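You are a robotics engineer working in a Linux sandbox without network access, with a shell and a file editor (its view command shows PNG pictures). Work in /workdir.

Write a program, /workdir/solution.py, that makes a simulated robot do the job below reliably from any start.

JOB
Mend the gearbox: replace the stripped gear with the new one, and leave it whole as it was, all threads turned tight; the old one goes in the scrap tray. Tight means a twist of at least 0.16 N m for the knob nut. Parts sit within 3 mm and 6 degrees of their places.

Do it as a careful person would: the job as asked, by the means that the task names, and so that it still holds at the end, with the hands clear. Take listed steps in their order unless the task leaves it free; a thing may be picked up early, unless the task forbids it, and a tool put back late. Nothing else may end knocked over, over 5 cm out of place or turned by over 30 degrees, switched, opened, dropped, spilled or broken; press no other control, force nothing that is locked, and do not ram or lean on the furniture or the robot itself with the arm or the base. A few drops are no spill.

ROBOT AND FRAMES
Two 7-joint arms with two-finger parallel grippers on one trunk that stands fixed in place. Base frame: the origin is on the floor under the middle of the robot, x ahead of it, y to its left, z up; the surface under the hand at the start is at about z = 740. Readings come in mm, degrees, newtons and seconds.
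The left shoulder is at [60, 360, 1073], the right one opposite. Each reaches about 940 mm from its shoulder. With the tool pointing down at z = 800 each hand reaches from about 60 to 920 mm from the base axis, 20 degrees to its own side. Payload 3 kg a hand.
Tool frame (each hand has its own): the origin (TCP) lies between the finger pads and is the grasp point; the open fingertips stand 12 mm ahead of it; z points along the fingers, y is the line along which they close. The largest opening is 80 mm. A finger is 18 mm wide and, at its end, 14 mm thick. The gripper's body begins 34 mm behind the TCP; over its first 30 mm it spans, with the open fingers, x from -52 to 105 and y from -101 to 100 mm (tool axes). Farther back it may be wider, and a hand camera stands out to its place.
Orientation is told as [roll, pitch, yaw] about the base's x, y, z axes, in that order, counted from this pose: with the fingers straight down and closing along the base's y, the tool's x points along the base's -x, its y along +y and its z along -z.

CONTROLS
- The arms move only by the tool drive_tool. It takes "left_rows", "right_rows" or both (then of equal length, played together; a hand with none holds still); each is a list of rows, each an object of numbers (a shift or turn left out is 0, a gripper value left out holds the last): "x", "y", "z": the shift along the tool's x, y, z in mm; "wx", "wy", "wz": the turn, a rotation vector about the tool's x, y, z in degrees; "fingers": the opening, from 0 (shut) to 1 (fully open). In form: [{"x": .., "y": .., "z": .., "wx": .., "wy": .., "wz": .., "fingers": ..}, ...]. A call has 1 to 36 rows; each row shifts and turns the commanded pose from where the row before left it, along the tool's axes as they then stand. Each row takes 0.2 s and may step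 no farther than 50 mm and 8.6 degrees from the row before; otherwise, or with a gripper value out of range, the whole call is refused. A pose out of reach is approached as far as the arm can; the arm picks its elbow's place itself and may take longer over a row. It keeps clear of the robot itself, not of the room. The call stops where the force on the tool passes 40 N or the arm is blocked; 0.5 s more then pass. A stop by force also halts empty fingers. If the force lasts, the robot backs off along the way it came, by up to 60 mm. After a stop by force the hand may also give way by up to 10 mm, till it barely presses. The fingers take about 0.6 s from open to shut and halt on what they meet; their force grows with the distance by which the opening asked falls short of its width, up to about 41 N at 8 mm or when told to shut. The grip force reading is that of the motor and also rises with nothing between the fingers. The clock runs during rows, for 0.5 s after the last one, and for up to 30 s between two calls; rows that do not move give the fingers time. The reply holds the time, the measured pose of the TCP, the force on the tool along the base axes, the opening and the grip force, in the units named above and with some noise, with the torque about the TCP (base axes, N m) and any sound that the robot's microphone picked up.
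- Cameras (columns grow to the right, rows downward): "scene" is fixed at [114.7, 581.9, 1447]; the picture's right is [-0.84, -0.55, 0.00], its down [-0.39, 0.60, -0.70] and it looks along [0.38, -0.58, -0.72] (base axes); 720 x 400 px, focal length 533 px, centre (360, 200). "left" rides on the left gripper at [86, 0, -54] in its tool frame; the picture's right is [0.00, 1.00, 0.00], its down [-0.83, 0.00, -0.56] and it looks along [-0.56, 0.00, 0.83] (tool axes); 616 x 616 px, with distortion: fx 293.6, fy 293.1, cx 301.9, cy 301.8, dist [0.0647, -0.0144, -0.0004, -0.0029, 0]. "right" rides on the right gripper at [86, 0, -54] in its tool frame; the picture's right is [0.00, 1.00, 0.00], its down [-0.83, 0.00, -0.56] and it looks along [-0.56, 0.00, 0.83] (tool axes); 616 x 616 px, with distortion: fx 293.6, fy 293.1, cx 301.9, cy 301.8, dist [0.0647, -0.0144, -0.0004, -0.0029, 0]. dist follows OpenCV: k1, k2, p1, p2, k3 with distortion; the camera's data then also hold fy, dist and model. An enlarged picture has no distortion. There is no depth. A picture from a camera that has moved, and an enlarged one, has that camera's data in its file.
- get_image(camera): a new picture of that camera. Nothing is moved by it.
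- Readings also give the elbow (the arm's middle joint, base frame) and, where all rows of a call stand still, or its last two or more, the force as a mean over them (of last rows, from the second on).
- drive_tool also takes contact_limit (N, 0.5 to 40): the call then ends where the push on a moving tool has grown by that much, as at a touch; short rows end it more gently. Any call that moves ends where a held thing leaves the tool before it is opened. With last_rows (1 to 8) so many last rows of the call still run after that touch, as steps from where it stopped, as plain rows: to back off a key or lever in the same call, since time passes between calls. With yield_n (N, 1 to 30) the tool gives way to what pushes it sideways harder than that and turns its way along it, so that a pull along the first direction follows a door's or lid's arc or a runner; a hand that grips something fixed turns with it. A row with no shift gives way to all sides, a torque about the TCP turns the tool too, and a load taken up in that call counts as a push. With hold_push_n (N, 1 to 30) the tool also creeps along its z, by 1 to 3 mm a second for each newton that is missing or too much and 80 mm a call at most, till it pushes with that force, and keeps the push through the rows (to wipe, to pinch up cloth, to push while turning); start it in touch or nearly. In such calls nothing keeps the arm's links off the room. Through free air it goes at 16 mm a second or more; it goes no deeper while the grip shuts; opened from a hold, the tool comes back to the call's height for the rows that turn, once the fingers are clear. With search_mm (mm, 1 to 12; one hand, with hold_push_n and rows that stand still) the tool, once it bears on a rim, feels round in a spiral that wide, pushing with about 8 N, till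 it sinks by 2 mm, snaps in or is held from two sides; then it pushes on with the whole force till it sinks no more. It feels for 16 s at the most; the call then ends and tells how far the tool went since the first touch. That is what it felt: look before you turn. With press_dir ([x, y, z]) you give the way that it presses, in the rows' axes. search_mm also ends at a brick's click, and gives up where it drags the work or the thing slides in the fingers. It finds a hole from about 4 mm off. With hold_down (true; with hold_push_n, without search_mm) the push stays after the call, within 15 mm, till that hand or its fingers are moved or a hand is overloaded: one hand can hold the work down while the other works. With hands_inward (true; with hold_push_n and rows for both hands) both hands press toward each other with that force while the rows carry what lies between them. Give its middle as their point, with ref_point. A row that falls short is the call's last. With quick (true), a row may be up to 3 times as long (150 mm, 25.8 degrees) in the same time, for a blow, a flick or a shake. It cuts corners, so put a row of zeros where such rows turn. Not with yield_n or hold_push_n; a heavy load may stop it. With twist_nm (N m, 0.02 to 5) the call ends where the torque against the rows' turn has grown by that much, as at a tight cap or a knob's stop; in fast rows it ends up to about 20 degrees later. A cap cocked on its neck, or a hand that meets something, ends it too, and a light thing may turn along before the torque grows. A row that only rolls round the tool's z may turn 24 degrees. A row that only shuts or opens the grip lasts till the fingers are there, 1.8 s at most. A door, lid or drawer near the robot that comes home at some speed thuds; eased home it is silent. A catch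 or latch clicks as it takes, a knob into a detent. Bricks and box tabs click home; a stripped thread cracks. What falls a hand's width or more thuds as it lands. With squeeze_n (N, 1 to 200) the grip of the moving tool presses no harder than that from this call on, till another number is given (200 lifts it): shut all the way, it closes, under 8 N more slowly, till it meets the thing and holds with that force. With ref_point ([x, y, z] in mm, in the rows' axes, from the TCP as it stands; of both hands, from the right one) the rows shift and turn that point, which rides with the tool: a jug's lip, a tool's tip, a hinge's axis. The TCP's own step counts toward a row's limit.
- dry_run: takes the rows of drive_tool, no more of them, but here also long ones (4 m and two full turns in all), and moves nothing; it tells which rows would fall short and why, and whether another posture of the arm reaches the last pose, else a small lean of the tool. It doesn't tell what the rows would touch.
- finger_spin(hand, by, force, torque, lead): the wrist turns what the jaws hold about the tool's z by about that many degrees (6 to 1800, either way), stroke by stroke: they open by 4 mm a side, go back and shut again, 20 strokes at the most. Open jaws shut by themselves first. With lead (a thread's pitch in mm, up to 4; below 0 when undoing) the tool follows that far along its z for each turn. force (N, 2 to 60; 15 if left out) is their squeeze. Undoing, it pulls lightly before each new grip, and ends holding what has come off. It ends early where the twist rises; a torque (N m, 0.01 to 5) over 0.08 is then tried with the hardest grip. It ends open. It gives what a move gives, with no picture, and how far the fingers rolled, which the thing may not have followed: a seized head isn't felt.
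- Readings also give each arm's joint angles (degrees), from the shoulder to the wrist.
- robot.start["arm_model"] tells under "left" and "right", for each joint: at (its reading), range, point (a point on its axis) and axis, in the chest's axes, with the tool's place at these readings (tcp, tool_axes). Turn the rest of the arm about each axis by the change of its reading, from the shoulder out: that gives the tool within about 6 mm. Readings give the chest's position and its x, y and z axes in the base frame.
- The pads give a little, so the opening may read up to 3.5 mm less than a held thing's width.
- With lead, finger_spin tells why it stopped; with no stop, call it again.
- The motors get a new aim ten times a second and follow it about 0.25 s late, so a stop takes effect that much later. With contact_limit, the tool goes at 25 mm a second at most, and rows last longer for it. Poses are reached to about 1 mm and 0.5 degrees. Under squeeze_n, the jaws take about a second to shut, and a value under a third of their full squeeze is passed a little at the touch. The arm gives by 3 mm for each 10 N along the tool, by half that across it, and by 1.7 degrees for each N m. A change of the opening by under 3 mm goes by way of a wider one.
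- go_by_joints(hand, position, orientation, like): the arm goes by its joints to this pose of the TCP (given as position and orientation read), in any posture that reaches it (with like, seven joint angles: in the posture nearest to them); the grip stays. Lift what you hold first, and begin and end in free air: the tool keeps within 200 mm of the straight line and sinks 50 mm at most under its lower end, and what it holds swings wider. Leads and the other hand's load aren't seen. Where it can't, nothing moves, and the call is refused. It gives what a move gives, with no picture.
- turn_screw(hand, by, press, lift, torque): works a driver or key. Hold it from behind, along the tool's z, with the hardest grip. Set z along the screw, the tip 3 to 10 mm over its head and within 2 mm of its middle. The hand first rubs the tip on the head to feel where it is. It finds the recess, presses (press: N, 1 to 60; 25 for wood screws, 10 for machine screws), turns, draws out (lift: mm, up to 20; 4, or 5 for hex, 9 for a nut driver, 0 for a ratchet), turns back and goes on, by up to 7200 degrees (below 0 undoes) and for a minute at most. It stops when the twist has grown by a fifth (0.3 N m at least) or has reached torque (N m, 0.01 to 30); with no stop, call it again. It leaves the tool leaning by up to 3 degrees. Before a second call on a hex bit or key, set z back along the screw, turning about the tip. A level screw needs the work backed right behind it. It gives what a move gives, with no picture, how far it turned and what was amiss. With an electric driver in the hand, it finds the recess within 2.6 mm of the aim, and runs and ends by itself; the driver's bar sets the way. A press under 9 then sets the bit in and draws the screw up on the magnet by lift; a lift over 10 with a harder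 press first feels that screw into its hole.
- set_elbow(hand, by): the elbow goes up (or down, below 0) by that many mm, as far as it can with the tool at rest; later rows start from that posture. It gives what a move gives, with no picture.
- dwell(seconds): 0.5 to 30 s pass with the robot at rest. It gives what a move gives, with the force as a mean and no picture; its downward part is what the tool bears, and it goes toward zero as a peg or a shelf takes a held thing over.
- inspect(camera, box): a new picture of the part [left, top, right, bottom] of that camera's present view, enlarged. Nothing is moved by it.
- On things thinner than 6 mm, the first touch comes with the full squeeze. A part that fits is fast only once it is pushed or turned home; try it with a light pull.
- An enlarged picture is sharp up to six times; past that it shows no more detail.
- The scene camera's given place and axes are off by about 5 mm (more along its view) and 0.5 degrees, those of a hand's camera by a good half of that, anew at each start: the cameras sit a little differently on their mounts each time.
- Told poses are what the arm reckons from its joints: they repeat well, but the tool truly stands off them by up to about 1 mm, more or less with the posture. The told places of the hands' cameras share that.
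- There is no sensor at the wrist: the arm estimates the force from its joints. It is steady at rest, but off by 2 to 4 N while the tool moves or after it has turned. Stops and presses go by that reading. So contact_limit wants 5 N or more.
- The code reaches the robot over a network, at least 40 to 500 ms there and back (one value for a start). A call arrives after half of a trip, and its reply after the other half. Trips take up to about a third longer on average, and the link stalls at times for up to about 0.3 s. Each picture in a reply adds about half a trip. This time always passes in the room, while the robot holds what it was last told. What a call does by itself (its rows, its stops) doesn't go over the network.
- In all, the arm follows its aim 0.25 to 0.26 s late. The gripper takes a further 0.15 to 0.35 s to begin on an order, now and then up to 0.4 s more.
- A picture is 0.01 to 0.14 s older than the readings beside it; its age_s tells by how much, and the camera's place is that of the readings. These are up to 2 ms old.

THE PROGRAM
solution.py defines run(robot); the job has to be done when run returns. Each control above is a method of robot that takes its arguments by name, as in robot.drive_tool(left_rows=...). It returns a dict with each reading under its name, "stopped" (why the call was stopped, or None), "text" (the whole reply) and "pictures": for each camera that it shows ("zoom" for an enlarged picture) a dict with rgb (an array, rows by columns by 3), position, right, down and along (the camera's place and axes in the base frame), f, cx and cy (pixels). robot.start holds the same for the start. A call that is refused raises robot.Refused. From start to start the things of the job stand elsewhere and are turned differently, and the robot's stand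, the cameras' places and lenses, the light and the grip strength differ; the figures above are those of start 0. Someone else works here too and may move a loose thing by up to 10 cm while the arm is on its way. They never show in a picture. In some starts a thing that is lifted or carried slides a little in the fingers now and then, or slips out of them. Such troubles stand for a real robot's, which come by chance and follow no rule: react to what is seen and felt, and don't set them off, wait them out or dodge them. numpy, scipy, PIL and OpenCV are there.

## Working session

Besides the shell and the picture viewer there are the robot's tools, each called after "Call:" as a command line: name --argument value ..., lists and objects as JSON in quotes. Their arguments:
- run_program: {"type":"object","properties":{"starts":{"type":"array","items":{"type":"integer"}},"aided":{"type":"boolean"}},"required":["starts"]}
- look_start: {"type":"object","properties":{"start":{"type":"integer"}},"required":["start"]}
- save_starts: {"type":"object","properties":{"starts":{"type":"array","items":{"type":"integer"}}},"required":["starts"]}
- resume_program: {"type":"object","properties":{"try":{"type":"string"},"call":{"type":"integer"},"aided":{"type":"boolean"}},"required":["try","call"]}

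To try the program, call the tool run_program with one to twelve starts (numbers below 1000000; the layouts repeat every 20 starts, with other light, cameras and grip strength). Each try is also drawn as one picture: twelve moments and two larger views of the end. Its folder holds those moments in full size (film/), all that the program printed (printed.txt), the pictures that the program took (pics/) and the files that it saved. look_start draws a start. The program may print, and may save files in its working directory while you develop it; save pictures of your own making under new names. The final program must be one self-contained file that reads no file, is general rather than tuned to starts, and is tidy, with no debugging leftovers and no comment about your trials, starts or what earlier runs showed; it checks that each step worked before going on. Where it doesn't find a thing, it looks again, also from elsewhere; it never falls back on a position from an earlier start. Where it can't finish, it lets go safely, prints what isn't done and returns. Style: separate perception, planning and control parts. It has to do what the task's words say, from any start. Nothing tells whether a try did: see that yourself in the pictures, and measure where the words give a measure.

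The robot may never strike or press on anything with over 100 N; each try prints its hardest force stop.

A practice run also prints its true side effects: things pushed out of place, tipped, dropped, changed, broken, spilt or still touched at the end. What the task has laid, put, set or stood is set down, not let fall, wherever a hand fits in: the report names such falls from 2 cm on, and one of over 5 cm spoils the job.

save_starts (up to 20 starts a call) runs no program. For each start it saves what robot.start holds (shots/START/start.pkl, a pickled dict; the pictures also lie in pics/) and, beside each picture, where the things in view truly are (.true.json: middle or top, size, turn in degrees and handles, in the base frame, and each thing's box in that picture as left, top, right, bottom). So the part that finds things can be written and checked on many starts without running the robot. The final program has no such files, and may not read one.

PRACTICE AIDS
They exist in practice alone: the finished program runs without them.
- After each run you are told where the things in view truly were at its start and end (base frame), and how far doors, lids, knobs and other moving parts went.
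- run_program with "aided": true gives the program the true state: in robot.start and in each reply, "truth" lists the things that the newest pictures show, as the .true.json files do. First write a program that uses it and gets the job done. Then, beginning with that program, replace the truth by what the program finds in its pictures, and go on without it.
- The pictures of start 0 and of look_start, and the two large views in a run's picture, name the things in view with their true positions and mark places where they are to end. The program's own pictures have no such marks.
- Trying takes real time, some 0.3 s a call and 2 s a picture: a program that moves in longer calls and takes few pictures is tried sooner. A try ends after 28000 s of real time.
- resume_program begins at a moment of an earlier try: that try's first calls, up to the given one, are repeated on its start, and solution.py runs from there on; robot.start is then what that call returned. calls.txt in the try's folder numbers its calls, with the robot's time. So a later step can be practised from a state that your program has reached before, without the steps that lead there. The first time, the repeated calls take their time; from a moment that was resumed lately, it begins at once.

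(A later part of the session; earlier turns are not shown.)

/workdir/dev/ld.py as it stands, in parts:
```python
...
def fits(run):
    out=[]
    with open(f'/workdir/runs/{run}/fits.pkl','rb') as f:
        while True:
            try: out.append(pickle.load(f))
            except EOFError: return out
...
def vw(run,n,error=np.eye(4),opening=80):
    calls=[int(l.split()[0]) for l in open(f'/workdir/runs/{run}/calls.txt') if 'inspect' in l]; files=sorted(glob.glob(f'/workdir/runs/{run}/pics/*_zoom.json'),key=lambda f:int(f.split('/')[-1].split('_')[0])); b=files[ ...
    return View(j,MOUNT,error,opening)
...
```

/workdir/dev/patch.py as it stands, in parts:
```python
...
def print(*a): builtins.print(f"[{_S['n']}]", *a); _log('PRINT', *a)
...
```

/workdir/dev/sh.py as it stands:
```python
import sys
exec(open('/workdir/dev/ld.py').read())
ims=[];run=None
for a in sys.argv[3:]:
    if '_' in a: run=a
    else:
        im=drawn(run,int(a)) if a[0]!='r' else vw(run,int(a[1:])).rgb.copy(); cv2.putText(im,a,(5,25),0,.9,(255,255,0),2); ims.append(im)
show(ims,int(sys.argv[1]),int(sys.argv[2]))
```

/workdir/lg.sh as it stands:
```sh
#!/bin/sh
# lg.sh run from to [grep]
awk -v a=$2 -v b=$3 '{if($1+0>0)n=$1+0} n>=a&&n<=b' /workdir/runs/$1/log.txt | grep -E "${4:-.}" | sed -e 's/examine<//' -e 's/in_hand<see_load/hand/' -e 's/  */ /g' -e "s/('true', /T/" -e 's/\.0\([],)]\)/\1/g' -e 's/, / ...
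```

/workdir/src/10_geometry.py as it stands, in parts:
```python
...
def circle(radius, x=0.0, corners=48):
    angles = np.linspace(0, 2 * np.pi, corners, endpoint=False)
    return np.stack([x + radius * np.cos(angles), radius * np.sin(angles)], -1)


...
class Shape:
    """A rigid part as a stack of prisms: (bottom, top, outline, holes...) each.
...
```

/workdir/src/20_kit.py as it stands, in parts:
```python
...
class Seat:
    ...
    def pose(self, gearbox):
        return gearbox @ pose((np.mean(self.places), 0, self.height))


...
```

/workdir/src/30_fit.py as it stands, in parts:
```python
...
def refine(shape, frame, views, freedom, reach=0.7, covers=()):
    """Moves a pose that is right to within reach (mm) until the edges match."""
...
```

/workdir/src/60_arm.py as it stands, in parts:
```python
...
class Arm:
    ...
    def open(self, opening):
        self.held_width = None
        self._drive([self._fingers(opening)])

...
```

```bash
cd /workdir && grep -E "=====" runs/011_start5/log.txt; W=150 ./lg.sh 011_start5 190 345 | cut -c1-150
```

```text
===== 37 knob nut park
===== 91 knob nut park
===== 145 cover park
===== 165 orange gear park
===== 181 stripped gear scrap
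===== 204 new gear fit
===== 266 orange gear fit
===== 295 cover fit
===== 332 knob nut screw_on
===== 401 knob nut screw_on
190 settle<_close_on<take [464.1,93.3,810.4] [0,-0.1,-90.3] F [0.1,-0.8,1.1] Tz 0.19 w 32.2 g 0.2 
191 close<_close_on<take [463.8,93.3,810.6] [0,-0.1,-90.3] F [-0.7,-0.4,0.6] Tz 0.13 w 12.2 g 38.0 
192 feel_to<_lift<take [463.9,93.5,836] [0,-0.1,-90.2] F [-1.8,1,-2.2] Tz -0.08 w 12.2 g 38.1 
193 FIT hand<_lift OLD_GEAR [464.25,93.5,814.36] y-28.8 t0.4 s0.56 T[464,94,825],-89,0)
194 go<travel<scrap [464,93.4,855.4] [0,-0.1,-90.2] F [-0.8,0.6,-1] Tz -0.15 w 12.2 g 38.2 
195 go<travel<scrap [478.4,-136.3,855.5] [0.2,0.2,-90.1] F [-0.6,1.3,0.2] Tz 0.12 w 12.2 g 38.3 
196 go<travel<scrap [478.9,-135,809.9] [0.6,-0.2,-90.1] F [-1.3,-0.2,-0.3] Tz 0.12 w 12.2 g 38.1 
197 FIT see<scrap TRAY [478.51,-136.29,747.78] y-90.0 t0.0 s0.64 T[478,-135,763],-90,0)
198 FIT hand<_lower_onto OLD_GEAR [479.37,-135.03,787.81] y-28.6 t0.4 s0.58 T[479,-134,799],-88,0)
199 feel_to<_lower_onto<scrap [477.6,-137.4,774.5] [-0.1,-0.2,-90.1] F [0.7,0,0.2] Tz -0.01 w 12.2 g 37.9 STOP row 13 : the force on the tool changed 
200 FIT hand<_lower_onto OLD_GEAR [478.08,-137.32,752.81] y-3.8 t0.1 s0.61 T[478,-136,764],-88,0)
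201 open<_let_go<scrap [477.7,-137.3,774.5] [-0.1,-0.2,-90.1] F [0.6,-0.2,0.3] Tz 0.04 w 32.1 g 0.0 
202 go<rise<_let_go [477.3,-136.9,806.7] [-0.1,-0.2,-90.1] F [0.5,0.4,0] Tz -0.03 w 32.1 g 0.0 
203 FIT see<check_scrapped TRAY [478.52,-136.36,747.8] y-90.0 t0.0 s0.66 T[478,-135,763],-90,0)
204 FIT see<check_scrapped OLD_GEAR [478.3,-137.42,752.8] y-3.9 t0.0 s0.61 T[478,-136,763],-88,0)
===== 204 new gear fit
205 go<travel<take [477.2,-136.9,810.4] [-0.1,-0.2,-90.1] F [1.3,0.3,-0.4] Tz -0.11 w 32.1 g 0.0 
206 go<travel<take [566.1,204.7,810.7] [-0.1,-0.4,-29.7] F [0,-0.5,1.7] Tz 0.21 w 32.1 g 0.0 
207 go<travel<take [567,203.7,803.5] [0.1,0.1,-29.8] F [0.1,-0.5,1.5] Tz 0.19 w 32.1 g 0.1 
208 FIT see<take NEW_GEAR [568.12,203.86,749] y-85.0 t0.0 s0.83 T[567,205,759],-145,0)
209 feel_to<_close_on<take [568.3,204.4,770.2] [0.1,0.2,-30.3] F [-0.4,1.1,3.5] Tz 0.08 w 31.9 g 0.1 
210 FIT see<_close_on NEW_GEAR [568.12,203.54,749.01] y-85.1 t0.0 s0.70 T[567,204,759],-145,0)
211 go<_close_on<take [566.2,203,803.9] [0.1,0.1,-29.8] F [-1,1.1,-0.9] Tz 0.03 w 32.1 g 0.1 
212 go<travel<take [569.1,204,803.8] [0.1,0.2,-29.8] F [-1,0.9,0.3] Tz 0.08 w 32.1 g 0.1 
213 FIT see<take NEW_GEAR [567.78,203.64,748.81] y-85.2 t0.0 s0.82 T[567,204,759],-145,0)
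214 feel_to<_close_on<take [567.6,204.1,770.4] [-0.1,-0.2,-29.8] F [1.4,-0.7,0.3] Tz -0.07 w 32.1 g 0.0 
215 FIT see<_close_on NEW_GEAR [567.87,203.77,748.77] y-60.7 t0.0 s0.70 T[567,204,759],-145,0)
216 go<_close_on<take [569.3,203.7,803.4] [0.1,0.2,-30.3] F [2.3,-1.6,-0.6] Tz -0.04 w 32.1 g 0.1 
217 go<travel<take [567.9,203.6,803] [-0.1,-0.2,-29.8] F [1.3,-1.3,-0.4] Tz -0.04 w 32.1 g 0.0 
218 FIT see<take NEW_GEAR [567.78,203.59,748.94] y-85.2 t0.0 s0.83 T[567,204,759],-145,0)
219 feel_to<_close_on<take [568.2,203.6,770.8] [0.1,0.3,-29.8] F [1,0.8,0.9] Tz 0.04 w 32.1 g 0.0 
220 FIT see<_close_on NEW_GEAR [568.05,203.53,748.99] y-85.2 t0.0 s0.72 T[567,204,759],-145,0)
221 go<_close_on<take [567.4,203.4,802.8] [-0.1,-0.2,-29.9] F [0.7,-0.5,0.1] Tz -0.15 w 32.1 g 0.1 
222 go<travel<take [568,204.3,802.7] [-0.1,-0.1,-29.8] F [0.4,-0.3,-0.2] Tz -0.01 w 32.1 g 0.0 
223 FIT see<take NEW_GEAR [567.84,203.63,748.96] y-85.2 t0.0 s0.82 T[567,204,759],-145,0)
224 feel_to<_close_on<take [567.6,203.4,770.7] [-0.1,-0.2,-30.3] F [-0.8,0.6,0.6] Tz -0.11 w 32.1 g 0.0 
225 FIT see<_close_on NEW_GEAR [568.02,203.74,748.91] y-85.2 t0.1 s0.71 T[567,204,759],-145,0)
226 go<_close_on<take [568.3,204.7,802.1] [0.1,-0.1,-29.8] F [-0.5,1.3,0.9] Tz 0.1 w 32.1 g 0.0 
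227 go<travel<take [567.5,203.8,802.9] [0.1,0,-29.8] F [-0.6,0.8,0.6] Tz -0.02 w 32.1 g 0.0 
228 FIT see<take NEW_GEAR [567.81,203.73,748.87] y-85.2 t0.0 s0.82 T[567,204,759],-145,0)
229 feel_to<_close_on<take [567.3,203.4,770.5] [0.1,0,-30.3] F [-0.5,0.7,0.6] Tz 0.08 w 32.1 g 0.1 
230 FIT see<_close_on NEW_GEAR [568.04,203.58,748.77] y-60.7 t0.0 s0.71 T[567,204,759],-145,0)
231 go<_close_on<take [567.7,204,802.5] [0.1,0,-29.8] F [0.4,-0.3,-0.5] Tz 0.01 w 32.1 g 0.1 
232 go<travel<take [567.3,203,802.7] [0.1,0,-29.8] F [-0.1,0.6,-0.8] Tz 0.04 w 32.1 g 0.0 
233 FIT see<take NEW_GEAR [567.86,203.63,748.88] y-85.2 t0.0 s0.83 T[567,204,759],-145,0)
234 feel_to<_close_on<take [568.3,204.1,771] [-0.4,0.2,-29.9] F [0.1,-0.7,1.3] Tz -0.13 w 32.1 g 0.1 
235 FIT see<_close_on NEW_GEAR [567.83,203.68,748.85] y-85.2 t0.0 s0.71 T[567,204,759],-145,0)
236 settle<_close_on<take [567.2,203.6,770.6] [0.1,0,-30.4] F [0.7,-0.3,1.2] Tz -0.19 w 32.1 g 0.0 
237 settle<_close_on<take [567.4,203.7,770.3] [0.1,0,-29.9] F [0.3,-0.2,2.8] Tz -0.15 w 31.9 g 0.0 
238 close<_close_on<take [568.9,203.4,770.4] [0,0,-29.9] F [1.1,0.3,1.6] Tz -0.09 w 11.4 g 38.0 
239 feel_to<_lift<take [568.1,203.2,795.6] [0,0,-29.9] F [-0.1,-0.1,0.4] Tz -0.13 w 11.4 g 37.9 
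240 FIT hand<_lift NEW_GEAR [567.17,203.12,774.11] y-85.0 t0.2 s0.69 T[567,204,785],-145,0)
241 go<travel<measure_seat [567.7,203.5,867] [0.1,0,-29.9] F [-0.7,-0.4,1.1] Tz -0.03 w 11.4 g 38.1 
242 go<travel<measure_seat [423.8,64.5,868] [-0.1,-0.4,-89.9] F [-1.1,0.5,-1.1] Tz -0.28 w 11.4 g 37.7 
244 go<travel<measure_seat [504,64,867.3] [0.1,0.1,-89.9] F [0,0.2,-1.7] Tz -0.3 w 11.4 g 38.0 
245 PIN [464.15 93.13 788.75] off [ 0.47 -1.09 -0.16] [0.83,0.93]
246 FIT hand<_bring_over_seat NEW_GEAR [504.6,64.8,845.66] y-120.2 t0.3 s0.63 T[504,66,856],155,0)
247 go<travel<_bring_over_seat [463.1,92.4,867.8] [-0.2,-0.3,-90.3] F [1.1,0.2,-1.6] Tz -0.3 w 11.4 g 37.9 
248 go<travel<_bring_over_seat [463.5,92.5,843.3] [0.2,0.1,-89.8] F [-0.6,0.8,-1.4] Tz -0.29 w 11.4 g 37.7 
249 FIT hand<_align NEW_GEAR [464.22,93.82,821.63] y-120.1 t0.3 s0.67 T[464,94,832],155,0)
250 _align<fit<transfer [464,92.1,836.7] [-0.2,-0.3,-89.8] F [0.2,0.4,0.3] Tz 0.08 w 11.4 g 38.1 
251 FIT hand<_align NEW_GEAR [464.25,93.07,815.12] y-120.1 t0.2 s0.67 T[464,94,826],155,0)
252 _align<fit<transfer [464,92,833.7] [-0.2,-0.3,-89.8] F [-0.6,-0.6,0.1] Tz -0.05 w 11.4 g 38.0 
253 FIT hand<_align NEW_GEAR [464.23,93.16,811.95] y-144.8 t0.3 s0.69 T[464,94,823],155,0)
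254 _push_home<fit<transfer [463.8,92.1,829.7] [-0.2,-0.3,-89.8] F [-0.5,-0.1,-0.9] Tz -0.09 w 11.4 g 37.9 STOP row 5 : the force on the tool changed 
255 FIT hand<_push_home NEW_GEAR [464.18,93.27,807.98] y-144.7 t0.3 s0.68 T[464,94,818],155,0)
256 feel_to<fit<transfer [463.6,92.1,838.1] [-0.2,-0.3,-89.8] F [0.5,0.8,-1.5] Tz -0.11 w 11.4 g 38.1 
257 FIT hand<_align NEW_GEAR [464.24,93.29,816.55] y-144.7 t0.2 s0.67 T[464,94,827],155,0)
258 _align<fit<transfer [463.2,91.3,836.6] [0.2,0.1,-89.8] F [-0.6,0.9,0.4] Tz 0.1 w 11.4 g 38.4 
259 FIT hand<_align NEW_GEAR [463.67,92.63,814.84] y-120.1 t0.3 s0.67 T[463,93,825],155,0)
260 _align<fit<transfer [463.9,92.1,833.5] [-0.2,-0.3,-89.8] F [0.4,-0.6,0.4] Tz 0.17 w 11.4 g 37.8 
261 FIT hand<_align NEW_GEAR [464.21,93.3,811.96] y-144.7 t0.2 s0.67 T[464,94,822],155,0)
262 _push_home<fit<transfer [463.8,92.5,811] [-0.2,-0.3,-89.8] F [0,-0.5,-0.2] Tz -0.23 w 11.4 g 38.5 STOP row 12 : the force on the tool changed by a
263 FIT hand<_push_home NEW_GEAR [464.31,93.42,789.1] y-144.6 t0.2 s0.61 T[464,94,800],156,0)
264 open<_let_go<fit [463.8,92.5,811] [-0.2,-0.3,-89.8] F [0.5,-0.7,0.1] Tz -0.3 w 32.4 g 0.1 
265 go<rise<_let_go [464,92.3,842.4] [-0.2,-0.3,-89.8] F [0.1,-0.9,-1.3] Tz -0.13 w 32.4 g 0.1 
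266 FIT see<fit NEW_GEAR [464.21,93.4,788.93] y-144.6 t0.0 s0.75 T[464,94,799],156,0)
===== 266 orange gear fit
267 go<travel<take [359.2,83.8,842] [0.2,0.4,-120] F [1.5,-0.6,-0.6] Tz -0.31 w 30.3 g 0.0 
268 go<travel<take [358.8,84.5,802.4] [0,-0.1,-119.9] F [1.2,-0.1,-0.3] Tz -0.18 w 30.3 g 0.1 
269 FIT see<take ORANGE_GEAR [358.86,84.21,748.58] y-123.8 t0.1 s0.80 T[359,85,762],-119,0)
270 feel_to<_close_on<take [358.7,83.6,770.3] [0,-0.1,-120] F [-0.1,-0.2,0.3] Tz -0.04 w 30.3 g 0.1 
271 FIT see<_close_on ORANGE_GEAR [358.91,84.14,748.68] y-123.8 t0.1 s0.80 T[359,85,762],-119,0)
272 settle<_close_on<take [359.2,84.2,770.3] [0,-0.1,-120] F [-1.3,-1.3,1.8] Tz -0.09 w 30.4 g 0.3 
273 close<_close_on<take [359.2,84.2,770.5] [0.1,-0.1,-119.9] F [0.1,-0.4,0.7] Tz 0.05 w 11.2 g 38.1 
274 feel_to<_lift<take [358.9,84,795.8] [0,-0.1,-120] F [0.4,0.9,0.2] Tz -0.15 w 11.2 g 38.1 
275 FIT hand<_lift ORANGE_GEAR [359.61,83.98,774.37] y-123.8 t0.1 s0.80 T[359,85,787],-119,0)
276 go<travel<measure_seat [359.4,84.2,867.2] [-0.3,0,-120] F [-1.2,0.9,-1] Tz -0.31 w 11.2 g 38.4 
277 go<travel<measure_seat [423.6,33.4,867.1] [0,-0.2,-90.2] F [-1.1,0.4,0.4] Tz 0.02 w 11.2 g 38.5 
279 go<travel<measure_seat [503.3,33.6,868.1] [0.1,-0.2,-89.9] F [-0.9,0.5,0.7] Tz -0.07 w 11.2 g 38.3 
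280 PIN [463.97 62.51 799.09] off [ 0.27 -0.7 0.19] [0.89,0.95]
281 FIT hand<_bring_over_seat ORANGE_GEAR [503.86,33.38,846.36] y-93.7 t0.1 s0.70 T[503,34,859],-89,0)
282 go<travel<_bring_over_seat [463.8,61.9,867.8] [0.1,0,-89.9] F [-0.2,-0.2,-0.2] Tz -0.03 w 11.2 g 37.6 
283 go<travel<_bring_over_seat [462.8,62.8,850.3] [0.1,0,-89.9] F [0,1.2,0.7] Tz 0.07 w 11.2 g 38.5 
284 FIT hand<_align ORANGE_GEAR [463.55,62.69,828.72] y-93.8 t0.1 s0.66 T[463,64,842],-89,0)
285 _align<fit<transfer [463.8,62.9,843.4] [0.1,0,-89.9] F [0.3,-0.2,-0.2] Tz 0.05 w 11.2 g 37.7 
286 FIT hand<_align ORANGE_GEAR [464.13,62.59,821.65] y-93.8 t0.1 s0.70 T[464,64,835],-89,0)
287 _align<fit<transfer [463.7,62.9,840.2] [0.1,0,-89.9] F [-0.4,-0.1,-0.1] Tz -0.2 w 11.2 g 38.4 
288 FIT hand<_align ORANGE_GEAR [464.13,63,818.52] y-93.8 t0.1 s0.69 T[464,64,832],-89,0)
289 _align<fit<transfer [463.5,62.5,839.7] [0.1,0,-89.9] F [0.5,-0.2,-0.6] Tz 0.01 w 11.2 g 37.8 
290 FIT hand<_align ORANGE_GEAR [463.86,62.69,818.13] y-93.8 t0.1 s0.70 T[463,63,831],-89,0)
291 _push_home<fit<transfer [463.6,62.3,820.6] [0.1,0,-89.9] F [-0.2,0.3,3.4] Tz 0.07 w 11.2 g 37.9 
292 FIT hand<_push_home ORANGE_GEAR [463.91,62.49,798.83] y-93.8 t0.1 s0.57 T[464,63,812],-89,0)
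292 FIT hand<_push_home ORANGE_GEAR [463.91,62.49,798.83] y-93.8 t0.1 s0.57 cpu2.5 T[464,63,812],-89,0)
293 open<_let_go<fit [463.4,62.4,820.4] [0.1,0,-89.9] F [-0.5,0.5,4] Tz -0.03 w 30.1 g 0.0 
294 go<rise<_let_go [463.6,62.2,851.3] [0.1,0,-89.9] F [-0.9,-0.1,0] Tz 0.19 w 30.1 g 0.1 
295 FIT see<fit ORANGE_GEAR [464.17,62.49,799.05] y-94.9 t0.1 s0.68 T[464,63,812],-82,0)
===== 295 cover fit
296 go<travel<take [524.6,339.6,850.8] [-0.1,-0.2,-90] F [-1.9,-1,0.3] Tz 0.15 w 53.2 g 0.0 
297 go<travel<take [524,339.2,793.7] [-0.1,-0.2,-90] F [-1.8,-0.1,0.5] Tz 0.05 w 53.2 g 0.2 
298 FIT see<take COVER [524.2,339.58,748.8] y-89.8 t0.1 s0.92 T[524,340,752],-90,0)
299 feel_to<_close_on<take [524.4,339.8,762.8] [0.1,0.1,-89.6] F [-0.1,1,0.3] Tz 0.12 w 53.2 g 0.0 
300 FIT see<_close_on COVER [524.07,339.42,748.74] y-89.9 t0.0 s0.89 T[524,340,752],-90,0)
301 close<_close_on<take [524.5,340,763.2] [-0.1,0.1,-89.6] F [0.2,0.5,1.4] Tz 0.07 w 34.5 g 37.8 
302 feel_to<_lift<take [524.6,340.6,788.1] [-0.1,0.1,-89.6] F [0.3,0,-0.5] Tz 0.11 w 34.5 g 37.4 
303 FIT hand<_lift COVER [524.83,340.15,773.36] y-89.6 t0.1 s0.89 T[524,341,777],-90,0)
304 go<travel<measure_seat [524.2,340.4,860.9] [-0.1,0.1,-89.6] F [1,0,0] Tz -0.06 w 34.5 g 37.6 
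305 go<travel<measure_seat [423.4,148.8,860.2] [0,0.2,-89.9] F [0.4,0.3,0.6] Tz 0.09 w 34.5 g 38.1 
307 go<travel<measure_seat [503.7,149.6,860.9] [0.1,-0.1,-90.1] F [0.4,-1.2,0.3] Tz -0.02 w 34.5 g 38.0 
308 PIN [464.15 178.59 810.19] off [ 0.55 -0.62 0.28] [0.55,0.63]
309 go<travel<measure_seat [423.3,-11.5,860.8] [0.1,-0.1,-90.1] F [0.3,-0.1,1.4] Tz 0.12 w 34.5 g 37.3 
311 go<travel<measure_seat [504.3,-10.4,861.2] [-0.2,0.1,-89.6] F [-0.1,-1.1,1.2] Tz 0.08 w 34.5 g 37.8 
312 PIN [464.01 18.56 810.11] off [ 0.26 -0.65 0.2 ] [0.57,0.56]
313 FIT hand<_bring_over_seat COVER [504.44,-10.81,845.48] y-89.4 t0.1 s0.86 T[504,-10,849],-90,0)
314 go<travel<_bring_over_seat [464,99.2,860.7] [-0.1,0,-90.1] F [0.7,0.2,0.4] Tz 0.06 w 34.5 g 37.5 
315 go<travel<_bring_over_seat [464.2,98.9,851.1] [-0.3,-0.1,-90.6] F [1,-0.2,1.4] Tz 0.1 w 34.5 g 37.7 
316 FIT hand<_align COVER [464.61,98.36,835.08] y-90.4 t0.2 s0.84 T[464,99,839],-90,0)
317 _align<fit<transfer [463.1,99.6,844.4] [0,0.3,-90] F [-0.6,1,-1] Tz 0.06 w 34.5 g 38.2 
318 FIT hand<_align COVER [463.59,99.21,828.63] y-89.9 t0.4 s0.83 T[463,100,832],-90,0)
319 _align<fit<transfer [464.1,98.5,840.4] [-0.4,-0.1,-90.1] F [-0.3,-0.6,-0.9] Tz 0.0 w 34.5 g 37.5 
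320 FIT hand<_align COVER [464.41,97.8,824.63] y-89.9 t0.3 s0.82 T[464,99,829],-90,0)
321 _align<fit<transfer [463.5,99.5,840.6] [-0.4,-0.1,-90.6] F [-0.3,0.2,0.2] Tz -0.08 w 34.5 g 37.7 
322 FIT hand<_align COVER [463.77,98.72,824.43] y-90.4 t0.1 s0.83 T[463,100,829],-90,0)
323 _align<fit<transfer [463.4,99.4,840.5] [0,0.2,-90.1] F [-0.1,0.9,-0.2] Tz 0.08 w 34.5 g 38.1 
324 FIT hand<_align COVER [463.87,99.04,824.52] y-89.9 t0.4 s0.84 T[463,100,828],-90,0)
325 _align<fit<transfer [463.9,98.5,840.1] [-0.4,-0.1,-90.6] F [0,-0.5,-0.1] Tz -0.02 w 34.5 g 37.8 
326 FIT hand<_align COVER [464.27,97.99,824.48] y-90.4 t0.1 s0.83 T[464,99,828],-90,0)
327 _align<fit<transfer [463.5,99.1,839.7] [-0.4,-0.1,-90.1] F [0.3,-0.3,-0.5] Tz -0.12 w 34.5 g 37.6 
328 _push_home<fit<transfer [463.7,99.2,825.4] [-0.4,-0.1,-90.1] F [1.6,-0.6,1.2] Tz 0.24 w 34.5 g 37.5 STOP row 8 : the force on the tool changed by 
329 FIT hand<_push_home COVER [463.88,98.9,809.62] y-89.9 t0.1 s0.75 T[463,100,814],-90,0)
330 open<_let_go<fit [463.7,99.1,825.4] [-0.4,-0.1,-90.1] F [1.9,-0.7,1.2] Tz 0.14 w 52.5 g 0.1 
331 go<rise<_let_go [464.2,98.8,857.7] [-0.4,-0.1,-90.1] F [-0.6,-0.2,1.4] Tz 0.15 w 52.5 g 0.1 
332 FIT see<fit COVER [463.76,98.8,809.82] y-89.9 t0.2 s0.81 T[463,100,813],-90,0)
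===== 332 knob nut screw_on
333 go<travel<take [463.6,264.9,857.2] [0.1,-0.1,-90.2] F [-0.1,-0.6,1.8] Tz 0.0 w 42.4 g 0.1 
334 go<travel<take [463.8,264,795.6] [0.1,0,-89.7] F [1.2,0.6,1.5] Tz 0.21 w 42.4 g 0.0 
335 FIT see<take NUT [464.35,264.17,749.16] y-87.3 t0.0 s0.87 T[464,265,758],-157,0)
336 feel_to<_close_on<take [464.7,264,764.8] [0,0,-90.2] F [-0.7,-0.9,-0.4] Tz 0.05 w 42.4 g 0.0 
337 FIT see<_close_on NUT [464.24,264.14,748.99] y-87.3 t0.0 s0.86 T[464,265,758],-157,0)
338 close<_close_on<take [464.7,263.9,764.6] [0,0,-90.2] F [-0.5,-1.1,-0.2] Tz 0.1 w 23.6 g 37.8 
339 feel_to<_lift<take [464.9,263.8,790.1] [0,0,-90.2] F [-0.4,-0.4,-1.6] Tz -0.15 w 23.6 g 38.2 
340 FIT hand<_lift NUT [465.27,263.86,774.68] y-87.8 t0.2 s0.83 T[465,264,784],-157,0)
341 go<travel<measure_seat [464.3,264.1,861.6] [0,0,-90.2] F [0,-0.1,-1] Tz -0.07 w 23.6 g 38.0 
342 go<travel<measure_seat [424.2,148.1,860.7] [0,0.2,-90] F [-0.3,-0.5,0] Tz -0.02 w 23.6 g 38.0 
344 go<travel<measure_seat [503.9,150.5,861.2] [-0.2,0.2,-90.1] F [-1.2,0.2,-0.8] Tz -0.04 w 23.6 g 37.9 
345 PIN [464.02 178.26 814.25] off [ 0.42 -0.96 -0.66] [0.44,0.37]
```

```bash
cd /workdir && W=140 ./lg.sh 011_start5 345 402 | grep -v "roll<screw_on.*w 36" | sed -e 's/<transfer//' -e 's/ T\[.*//' ; echo; grep -E "PIN" runs/011_start{5,7}/log.txt | cut -c1-130; W=140 ./lg.sh 011_start7 300 999 "tighten" | sed -e 's/<screw_on//' -e 's/ T\[.*//'
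```

```text
345 PIN [464.02 178.26 814.25] off [ 0.42 -0.96 -0.66] [0.44,0.37]
346 FIT hand<_bring_over_seat NUT [504.47,149.92,845.96] y-87.7 t0.2 s0.76
347 go<travel<_bring_over_seat [463.2,176.6,861.6] [-0.3,0.1,5] F [-2.2,-1.9,1] Tz 0.44 w 23.6 g 38.1 
348 go<travel<_bring_over_seat [463.5,178.5,849.5] [-0.3,0.1,4.9] F [-1.6,-1,2.1] Tz 0.36 w 23.6 g 38.0 
349 FIT hand<_align NUT [463.53,177.67,833.72] y7.3 t0.2 s0.81
350 _align<_start_thread<screw_on [464.2,178.6,842.5] [0.2,0.1,5.3] F [-0.5,-0.5,-1] Tz 0.01 w 23.6 g 38.3 
351 FIT hand<_align NUT [464.47,178.3,827.09] y7.7 t0.4 s0.80
352 _align<_start_thread<screw_on [463.4,178.6,840.3] [-0.2,-0.2,5.3] F [1.3,0.2,0.5] Tz -0.12 w 23.6 g 38.0 
353 FIT hand<_align NUT [463.73,177.96,824.91] y7.7 t0.2 s0.80
354 _align<_start_thread<screw_on [463.9,178.7,839.4] [-0.2,-0.2,5.3] F [-0.4,-0.4,-0.1] Tz 0.09 w 23.6 g 38.4 
355 FIT hand<_align NUT [463.88,178.05,823.7] y7.7 t0.2 s0.79
356 _start_thread<screw_on [464.1,178.6,836.4] [-0.6,-0.3,-122.6] F [-2.6,3.8,2.7] Tz -0.55 w 23.6 g 37.7 
357 open<_start_thread<screw_on [463.9,178.6,836.3] [-0.5,-0.3,-122.7] F [0.9,1.7,-2] Tz -0.44 w 36.6 g 0.1 
358 FIT see<_aim_at NUT [464.09,178.72,820.76] y-0.4 t0.0 s0.84
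359 go<_start_thread<screw_on [465,178.3,835.4] [-0.1,0,4.9] F [-0.3,-1.7,0.8] Tz -0.07 w 36.6 g 0.0 
360 FIT see<_aim_at NUT [463.98,178.41,820.76] y-0.4 t0.0 s0.87
361 roll<screw_on [463,179,834.8] [-0.1,-0.1,174.6] F [-1.7,3.1,-1.5] Tz -0.54 w 23.7 g 19.8 
363 FIT see<_aim_at NUT [464.04,178.36,820.02] y12.4 t0.0 s0.86
364 roll<screw_on [463.7,178.9,834.1] [0,-0.1,174.9] F [1.3,2.9,-3.5] Tz -0.51 w 23.7 g 19.9 
366 FIT see<_aim_at NUT [463.48,178.63,819.56] y11.6 t0.0 s0.85
367 roll<screw_on [463.1,179,834.3] [-0.1,-0.3,174.6] F [1.7,1.9,-2.8] Tz -0.49 w 23.8 g 18.7 
369 FIT see<_aim_at NUT [463.18,178.72,819.02] y11.6 t0.0 s0.85
370 roll<screw_on [464.1,179,834.2] [0,0.2,174.8] F [4,1.4,-1.2] Tz -0.47 w 23.8 g 17.7 
372 FIT see<_aim_at NUT [463.29,178.08,818.62] y11.4 t0.0 s0.86
373 roll<screw_on [464.2,178.9,833.2] [-0.1,0.1,174.8] F [2.6,4.5,-4.2] Tz -0.55 w 23.8 g 18.5 
375 FIT see<_aim_at NUT [463.4,178.38,818.16] y11.1 t0.0 s0.86
376 roll<screw_on [464.1,179,832.5] [0,0,174.6] F [2.2,6,-3.2] Tz -0.66 w 23.7 g 20.2 
378 FIT see<_aim_at NUT [463.29,178.15,817.63] y11.3 t0.0 s0.85
379 roll<screw_on [463.6,179.2,832.6] [-0.1,0.1,174.6] F [3.9,5.5,-1] Tz -0.44 w 23.8 g 18.8 
381 FIT see<_aim_at NUT [463.59,178.58,816.87] y11.3 t0.0 s0.87
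382 roll<screw_on [463.8,178.8,831.6] [0.1,0,174.6] F [0.1,2.6,-0.6] Tz -0.52 w 23.7 g 19.4 
384 FIT see<_aim_at NUT [464.14,178.47,816.55] y11.1 t0.0 s0.85
385 roll<screw_on [463.5,179.2,831] [0.1,-0.2,174.3] F [-2.4,2.9,-2.9] Tz -0.63 w 23.8 g 18.5 
387 FIT see<_aim_at NUT [463.86,178.52,815.96] y11.3 t0.0 s0.88
388 roll<screw_on [463.6,179,830.2] [0,0.2,174.5] F [1.4,2.7,-2.9] Tz -0.56 w 23.8 g 19.0 
390 FIT see<_aim_at NUT [463.44,178.21,815.73] y11.7 t0.0 s0.86
391 FIT see<_aim_at NUT [463.43,178.26,815.57] y11.8 t0.0 s0.88
392 roll<_tighten<screw_on [463.2,178.6,830.2] [-0.1,-0.1,174.5] F [3.4,5.3,-3.4] Tz -0.66 w 23.6 g 38.7 
393 twist_and_release<_tighten<screw_on [463.3,178.8,830.4] [-0.4,-0.2,168.5] F [2.7,0.6,-2.3] Tz -0.51 w 23.6 g 37.8 
394 open<twist_and_release<_tighten [463.1,178,830] [0.1,-0.2,168.5] F [1.9,1.2,-1.9] Tz -0.45 w 36.4 g 0.0 
395 roll<_tighten<screw_on [463.8,177.9,830.1] [0,0.2,5.2] F [-0.3,0.1,-0.1] Tz 0.02 w 36.4 g 0.1 
396 FIT see<_aim_at NUT [463.52,179.04,815.17] y4.4 t0.0 s0.85
397 roll<_tighten<screw_on [462.8,179.7,829.8] [0,0,-82.1] F [0.6,2.1,-1.5] Tz -0.58 w 23.6 g 37.7 STOP row 18 : the torque grew by the amou
398 twist_and_release<_tighten<screw_on [463.8,179.5,830.1] [0,0,-86.6] F [1.1,1.3,-2.9] Tz 0.08 w 23.6 g 37.9 
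399 open<twist_and_release<_tighten [463.8,179.5,830.1] [0,0,-87.7] F [-0.1,1.3,-2.9] Tz -0.37 w 36.6 g 0.1 
400 FIT see<_tighten NUT [464.19,178.92,814.94] y21.3 t0.0 s0.87
PRINT knob nut: tight at 0.45 N m
401 go<rise<_tighten [462.9,179.2,862.1] [0,0,-87.7] F [0.8,0.4,-1.7] Tz -0.33 w 36.6 g 0.0 
===== 401 knob nut screw_on
402 go<travel<take [375,-35.9,861.6] [0.1,0.2,-90] F [0.6,0.6,-1.8] Tz -0.39 w 42.6 g 0.0 

runs/011_start5/log.txt:245   PIN [464.15  93.13 788.75] off [ 0.47 -1.09 -0.16] [0.83, 0.93]
runs/011_start5/log.txt:280   PIN [463.97  62.51 799.09] off [ 0.27 -0.7   0.19] [0.89, 0.95]
runs/011_start5/log.txt:308   PIN [464.15 178.59 810.19] off [ 0.55 -0.62  0.28] [0.55, 0.63]
runs/011_start5/log.txt:312   PIN [464.01  18.56 810.11] off [ 0.26 -0.65  0.2 ] [0.57, 0.56]
runs/011_start5/log.txt:345   PIN [464.02 178.26 814.25] off [ 0.42 -0.96 -0.66] [0.44, 0.37]
runs/011_start5/log.txt:416   PIN [463.31  18.49 814.72] off [-0.44 -0.72 -0.18] [0.45, 0.43]
runs/011_start7/log.txt:247   PIN [464.01 195.76 789.32] off [0.45 0.25 0.03] [0.87, 0.96]
runs/011_start7/log.txt:283   PIN [464.06 164.57 799.01] off [ 0.49  0.06 -0.28] [0.89, 0.97]
runs/011_start7/log.txt:320   PIN [463.96 280.75 810.14] off [ 0.44  0.23 -0.15] [0.71, 0.68]
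runs/011_start7/log.txt:324   PIN [464.12 120.89 810.39] off [0.54 0.38 0.1 ] [0.44, 0.68]
runs/011_start7/log.txt:353   PIN [464.03 280.72 814.92] off [ 0.51  0.2  -0.37] [0.61, 0.69]
runs/011_start7/log.txt:416   PIN [464.01 120.87 814.87] off [ 0.43  0.35 -0.42] [0.65, 0.66]
398 roll<_tighten [463.3,280.8,830.6] [-0.3,-0.3,-160.6] F [-2,2.1,1.5] Tz 0.05 w 23.8 g 30.0 STOP row 31 : the torque grew by the 
399 twist_and_release<_tighten [463.2,280.8,830.6] [-0.2,-0.3,-166] F [-1.5,0.5,1.6] Tz 0.23 w 23.8 g 29.6 
400 open<twist_and_release<_tighten [463.3,280.8,830.6] [-0.2,-0.3,-166.6] F [-1.8,1.1,2.2] Tz 0.01 w 36.8 g 0.0 
401 FIT see<_tighten NUT [464.27,280.83,814.89] y-87.0 t0.0 s0.82
402 go<rise<_tighten [463.2,280.9,862.6] [-0.2,-0.2,-166.6] F [-1.1,-0.1,1] Tz 0.02 w 36.8 g 0.0 
469 roll<_tighten [463.9,121.1,830.1] [0.2,0,-140.3] F [-0.6,0.5,3] Tz -0.04 w 23.8 g 30.1 STOP row 27 : the torque grew by the amo
470 twist_and_release<_tighten [463.7,121,830.1] [0.1,-0.1,-145.6] F [-0.6,1.4,3.2] Tz 0.23 w 23.8 g 29.9 
471 open<twist_and_release<_tighten [463.5,121,830.1] [0.1,-0.1,-145.8] F [-0.7,2.5,1.4] Tz -0.04 w 36.8 g 0.1 
472 FIT see<_tighten NUT [463.75,120.96,815.01] y-97.6 t0.0 s0.88
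473 go<rise<_tighten [464,121.1,862] [0.1,-0.1,-145.8] F [-0.6,2,2.2] Tz -0.04 w 36.8 g 0.1 
```

```bash
cd /workdir && python dev/sh.py 4 400 011_start5 343 345 r343 r345 414 416 306 308 011_start7 351 353 322 324
```

```text
(no output)
```

View /workdir/pics/a.png

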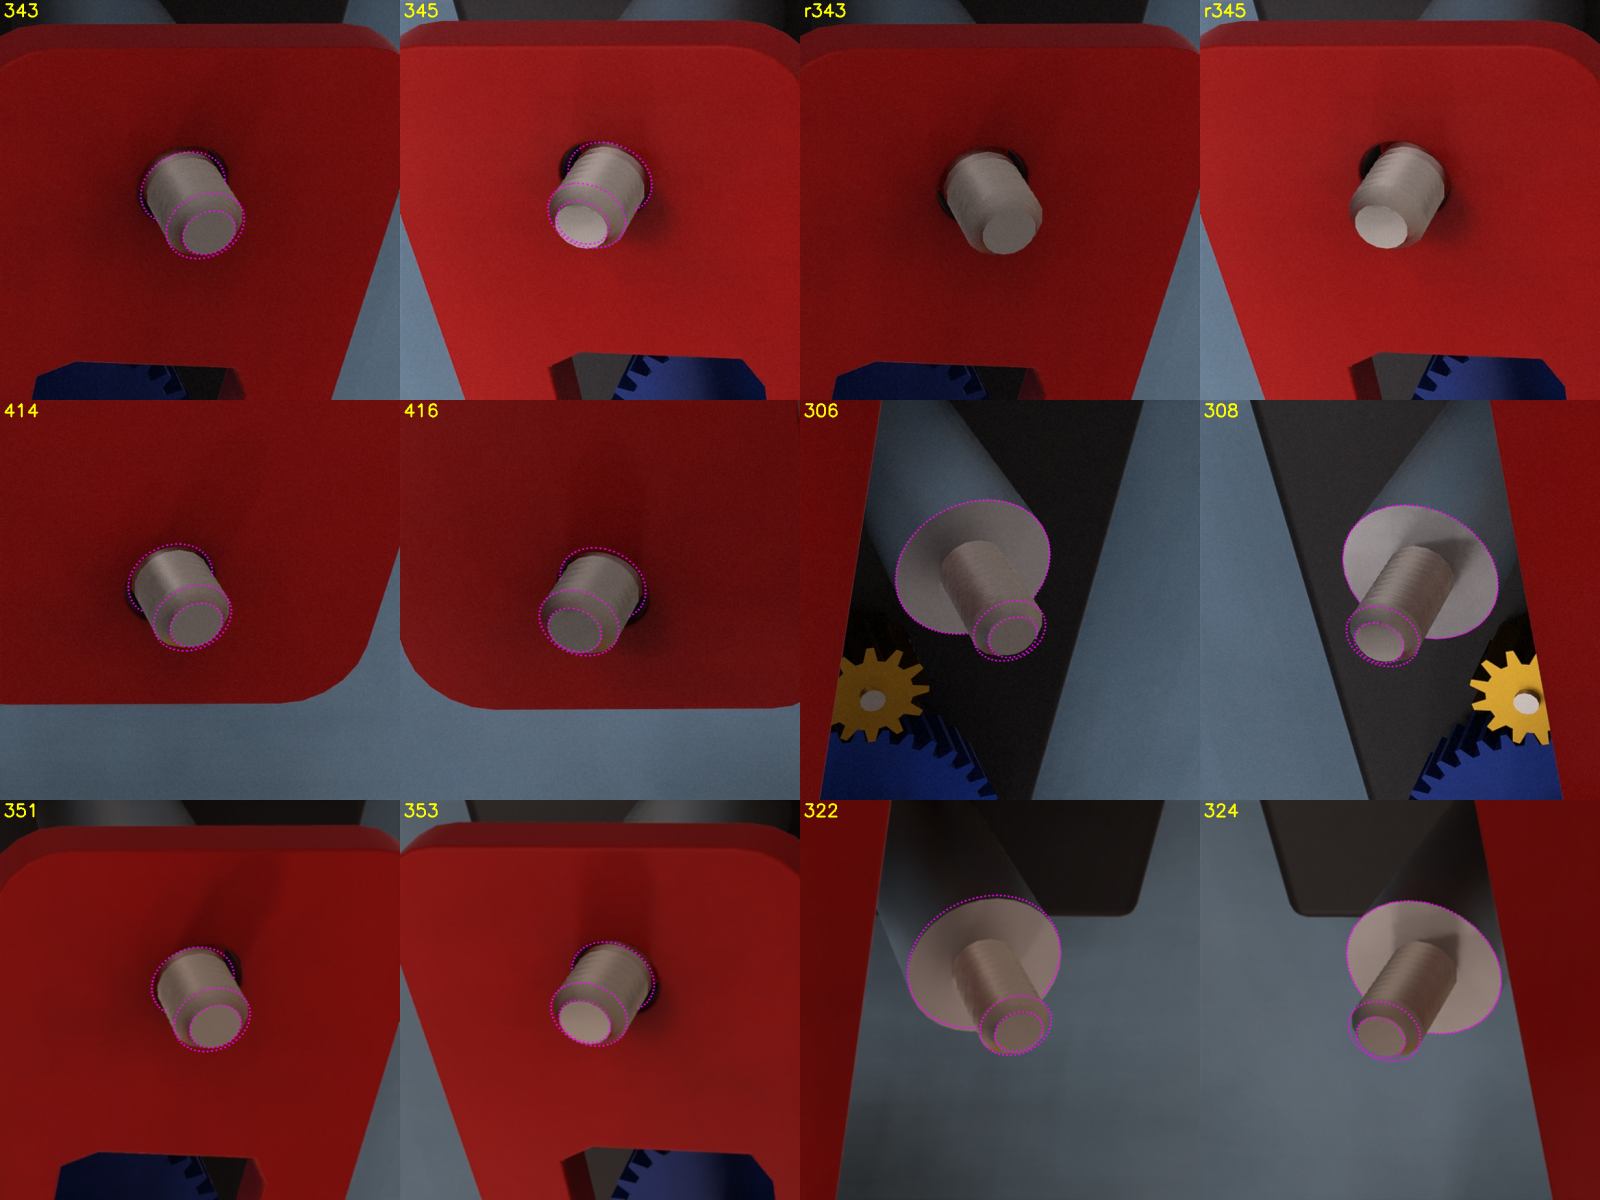

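```bash
cd /workdir && cat > dev/t8.py <<'E'
exec(open('/workdir/dev/ld.py').read())
import itertools
cases=[]
for run in ('011_start5','011_start7'):
    for f in fits(run):
        if f['name'] in('PIN12','PIN7'): cases.append((f['name'],f['pose'],[vw(run,n,f['error'],f['opening']) for n in f['n']]))
res=[]
for r1,ch,r2,L in itertools.product((2.7,2.8,2.9,3.0),(0.8,1.0,1.2),(1.8,1.9,2.0),(11.8,12,12.2)):
    sh=Shape([(-60,0,circle(7)),(0,L-ch,circle(r1)),(0,L,circle(r2))],0.35)
    s=[refine(sh,p,vs,(0,1,2)).score for n,p,vs in cases if n=='PIN12']
    res.append((np.mean(s),r1,ch,r2,L,np.round(s,2)))
for r in sorted(res,key=lambda r:-r[0])[:6]: print(r)
res=[]
for r1,ch,r2 in itertools.product((2.7,2.8,2.9,3.0),(0.8,1.0,1.2),(1.8,1.9,2.0)):
    sh=Shape([(-60,7-ch,circle(r1)),(0,7,circle(r2)),(-60,0,circle(30))],0.35)
    fs=[refine(sh,p,vs,(0,1,2)) for n,p,vs in cases if n=='PIN7']; s=[f.score for f in fs]
    res.append((np.mean(s),r1,ch,r2,np.round(s,2),[f.pose[:3,3].round(1).tolist() for f in fs]))
for r in sorted(res,key=lambda r:-r[0])[:4]: print(r)
E
time python dev/t8.py
```

```text
(np.float64(0.7132852156627734), 2.9, 1.2, 2.0, 11.8, array([0.76, 0.68, 0.81, 0.61]))
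(np.float64(0.7020414039061649), 2.8, 1.2, 2.0, 11.8, array([0.74, 0.68, 0.78, 0.61]))
(np.float64(0.6991947876986597), 3.0, 1.2, 2.0, 11.8, array([0.72, 0.67, 0.81, 0.6 ]))
(np.float64(0.6893569777262137), 2.7, 1.0, 2.0, 11.8, array([0.74, 0.65, 0.78, 0.59]))
(np.float64(0.6889061919106599), 2.8, 1.0, 2.0, 11.8, array([0.73, 0.65, 0.78, 0.59]))
(np.float64(0.6782738562708805), 2.9, 1.2, 1.9, 11.8, array([0.7 , 0.65, 0.78, 0.59]))
(np.float64(0.5145682329591807), 3.0, 1.2, 2.0, array([0.34, 0.49, 0.61, 0.62]), [[464.0, 178.3, 814.2], [463.3, 18.5, 814.7], [464.1, 280.7, 814.8], [464.0, 120.9, 814.8]])
(np.float64(0.4909913846900268), 2.9, 1.2, 2.0, array([0.32, 0.48, 0.59, 0.57]), [[464.0, 178.4, 814.4], [463.3, 18.5, 814.7], [464.0, 280.7, 814.9], [464.0, 120.9, 814.9]])
(np.float64(0.46084896982044365), 2.8, 1.0, 2.0, array([0.32, 0.45, 0.53, 0.54]), [[463.9, 178.4, 814.4], [463.3, 18.5, 814.7], [464.0, 280.7, 814.9], [464.0, 120.9, 814.8]])
(np.float64(0.45575928050760883), 2.9, 1.0, 2.0, array([0.31, 0.43, 0.55, 0.53]), [[464.0, 178.3, 814.3], [463.3, 18.5, 814.7], [464.0, 280.7, 814.9], [464.0, 120.9, 814.8]])
real	0m16.297s
user	0m16.217s
sys	0m0.094s
```

```bash
cd /workdir && cat > dev/t8.py <<'E'
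exec(open('/workdir/dev/ld.py').read())
import itertools
cases=[]
for run in ('011_start5','011_start7'):
    for f in fits(run):
        if f['name'] in('PIN12','PIN7'): cases.append((f['name'],f['pose'],[vw(run,n,f['error'],f['opening']) for n in f['n']]))
res=[]
for r1,ch,r2,L in itertools.product((2.9,3.0),(1.0,1.2,1.4),(1.9,2.0,2.1),(11.4,11.6,11.8,12)):
    sh=Shape([(-60,0,circle(7)),(0,L-ch,circle(r1)),(0,L,circle(r2))],0.35)
    s=[refine(sh,p,[v],(0,1)).score for n,p,vs in cases if n=='PIN12' for v in vs]
    res.append((round(np.mean(s),3),r1,ch,r2,L,np.round(s,2)))
for r in sorted(res,key=lambda r:-r[0])[:5]: print(*r)
res=[]
for r1,ch,r2,col in itertools.product((2.9,3.0),(1.0,1.2,1.4),(1.9,2.0,2.1),(3.4,30)):
    sh=Shape([(-60,7-ch,circle(r1)),(0,7,circle(r2)),(-60,0,circle(col))],0.35)
    s=[refine(sh,p,[v],(0,1)).score for n,p,vs in cases if n=='PIN7' for v in vs]
    res.append((round(np.mean(s),3),r1,ch,r2,col,np.round(s,2)))
for r in sorted(res,key=lambda r:-r[0])[:6]: print(*r)
print([r for r in res if r[1:5]==(3.0,1.0,2.0,3.4)])
E
time python dev/t8.py
```

```text
0.834 3.0 1.4 2.0 11.6 [0.77 0.85 0.77 0.77 0.87 0.88 0.86 0.9 ]
0.827 3.0 1.4 2.0 11.8 [0.77 0.82 0.75 0.77 0.88 0.88 0.87 0.88]
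0.818 3.0 1.2 2.0 11.6 [0.76 0.8  0.75 0.75 0.87 0.87 0.85 0.88]
0.792 3.0 1.4 1.9 11.6 [0.73 0.8  0.73 0.73 0.84 0.82 0.83 0.86]
0.791 2.9 1.4 2.0 11.8 [0.75 0.79 0.74 0.73 0.84 0.82 0.82 0.83]
0.684 3.0 1.4 2.0 3.4 [0.62 0.66 0.61 0.56 0.77 0.73 0.77 0.75]
0.659 3.0 1.2 2.0 3.4 [0.56 0.63 0.57 0.51 0.75 0.74 0.76 0.76]
0.645 2.9 1.4 2.0 3.4 [0.56 0.6  0.56 0.56 0.73 0.7  0.71 0.73]
0.644 2.9 1.2 2.0 3.4 [0.56 0.62 0.59 0.53 0.72 0.71 0.71 0.72]
0.641 3.0 1.4 2.1 3.4 [0.57 0.59 0.54 0.49 0.74 0.73 0.75 0.72]
0.634 3.0 1.4 1.9 3.4 [0.52 0.59 0.51 0.52 0.74 0.72 0.76 0.71]
[(np.float64(0.556), 3.0, 1.0, 2.0, 3.4, array([0.45, 0.53, 0.47, 0.42, 0.62, 0.66, 0.64, 0.67]))]
real	0m13.167s
user	0m12.830s
sys	0m0.110s
```

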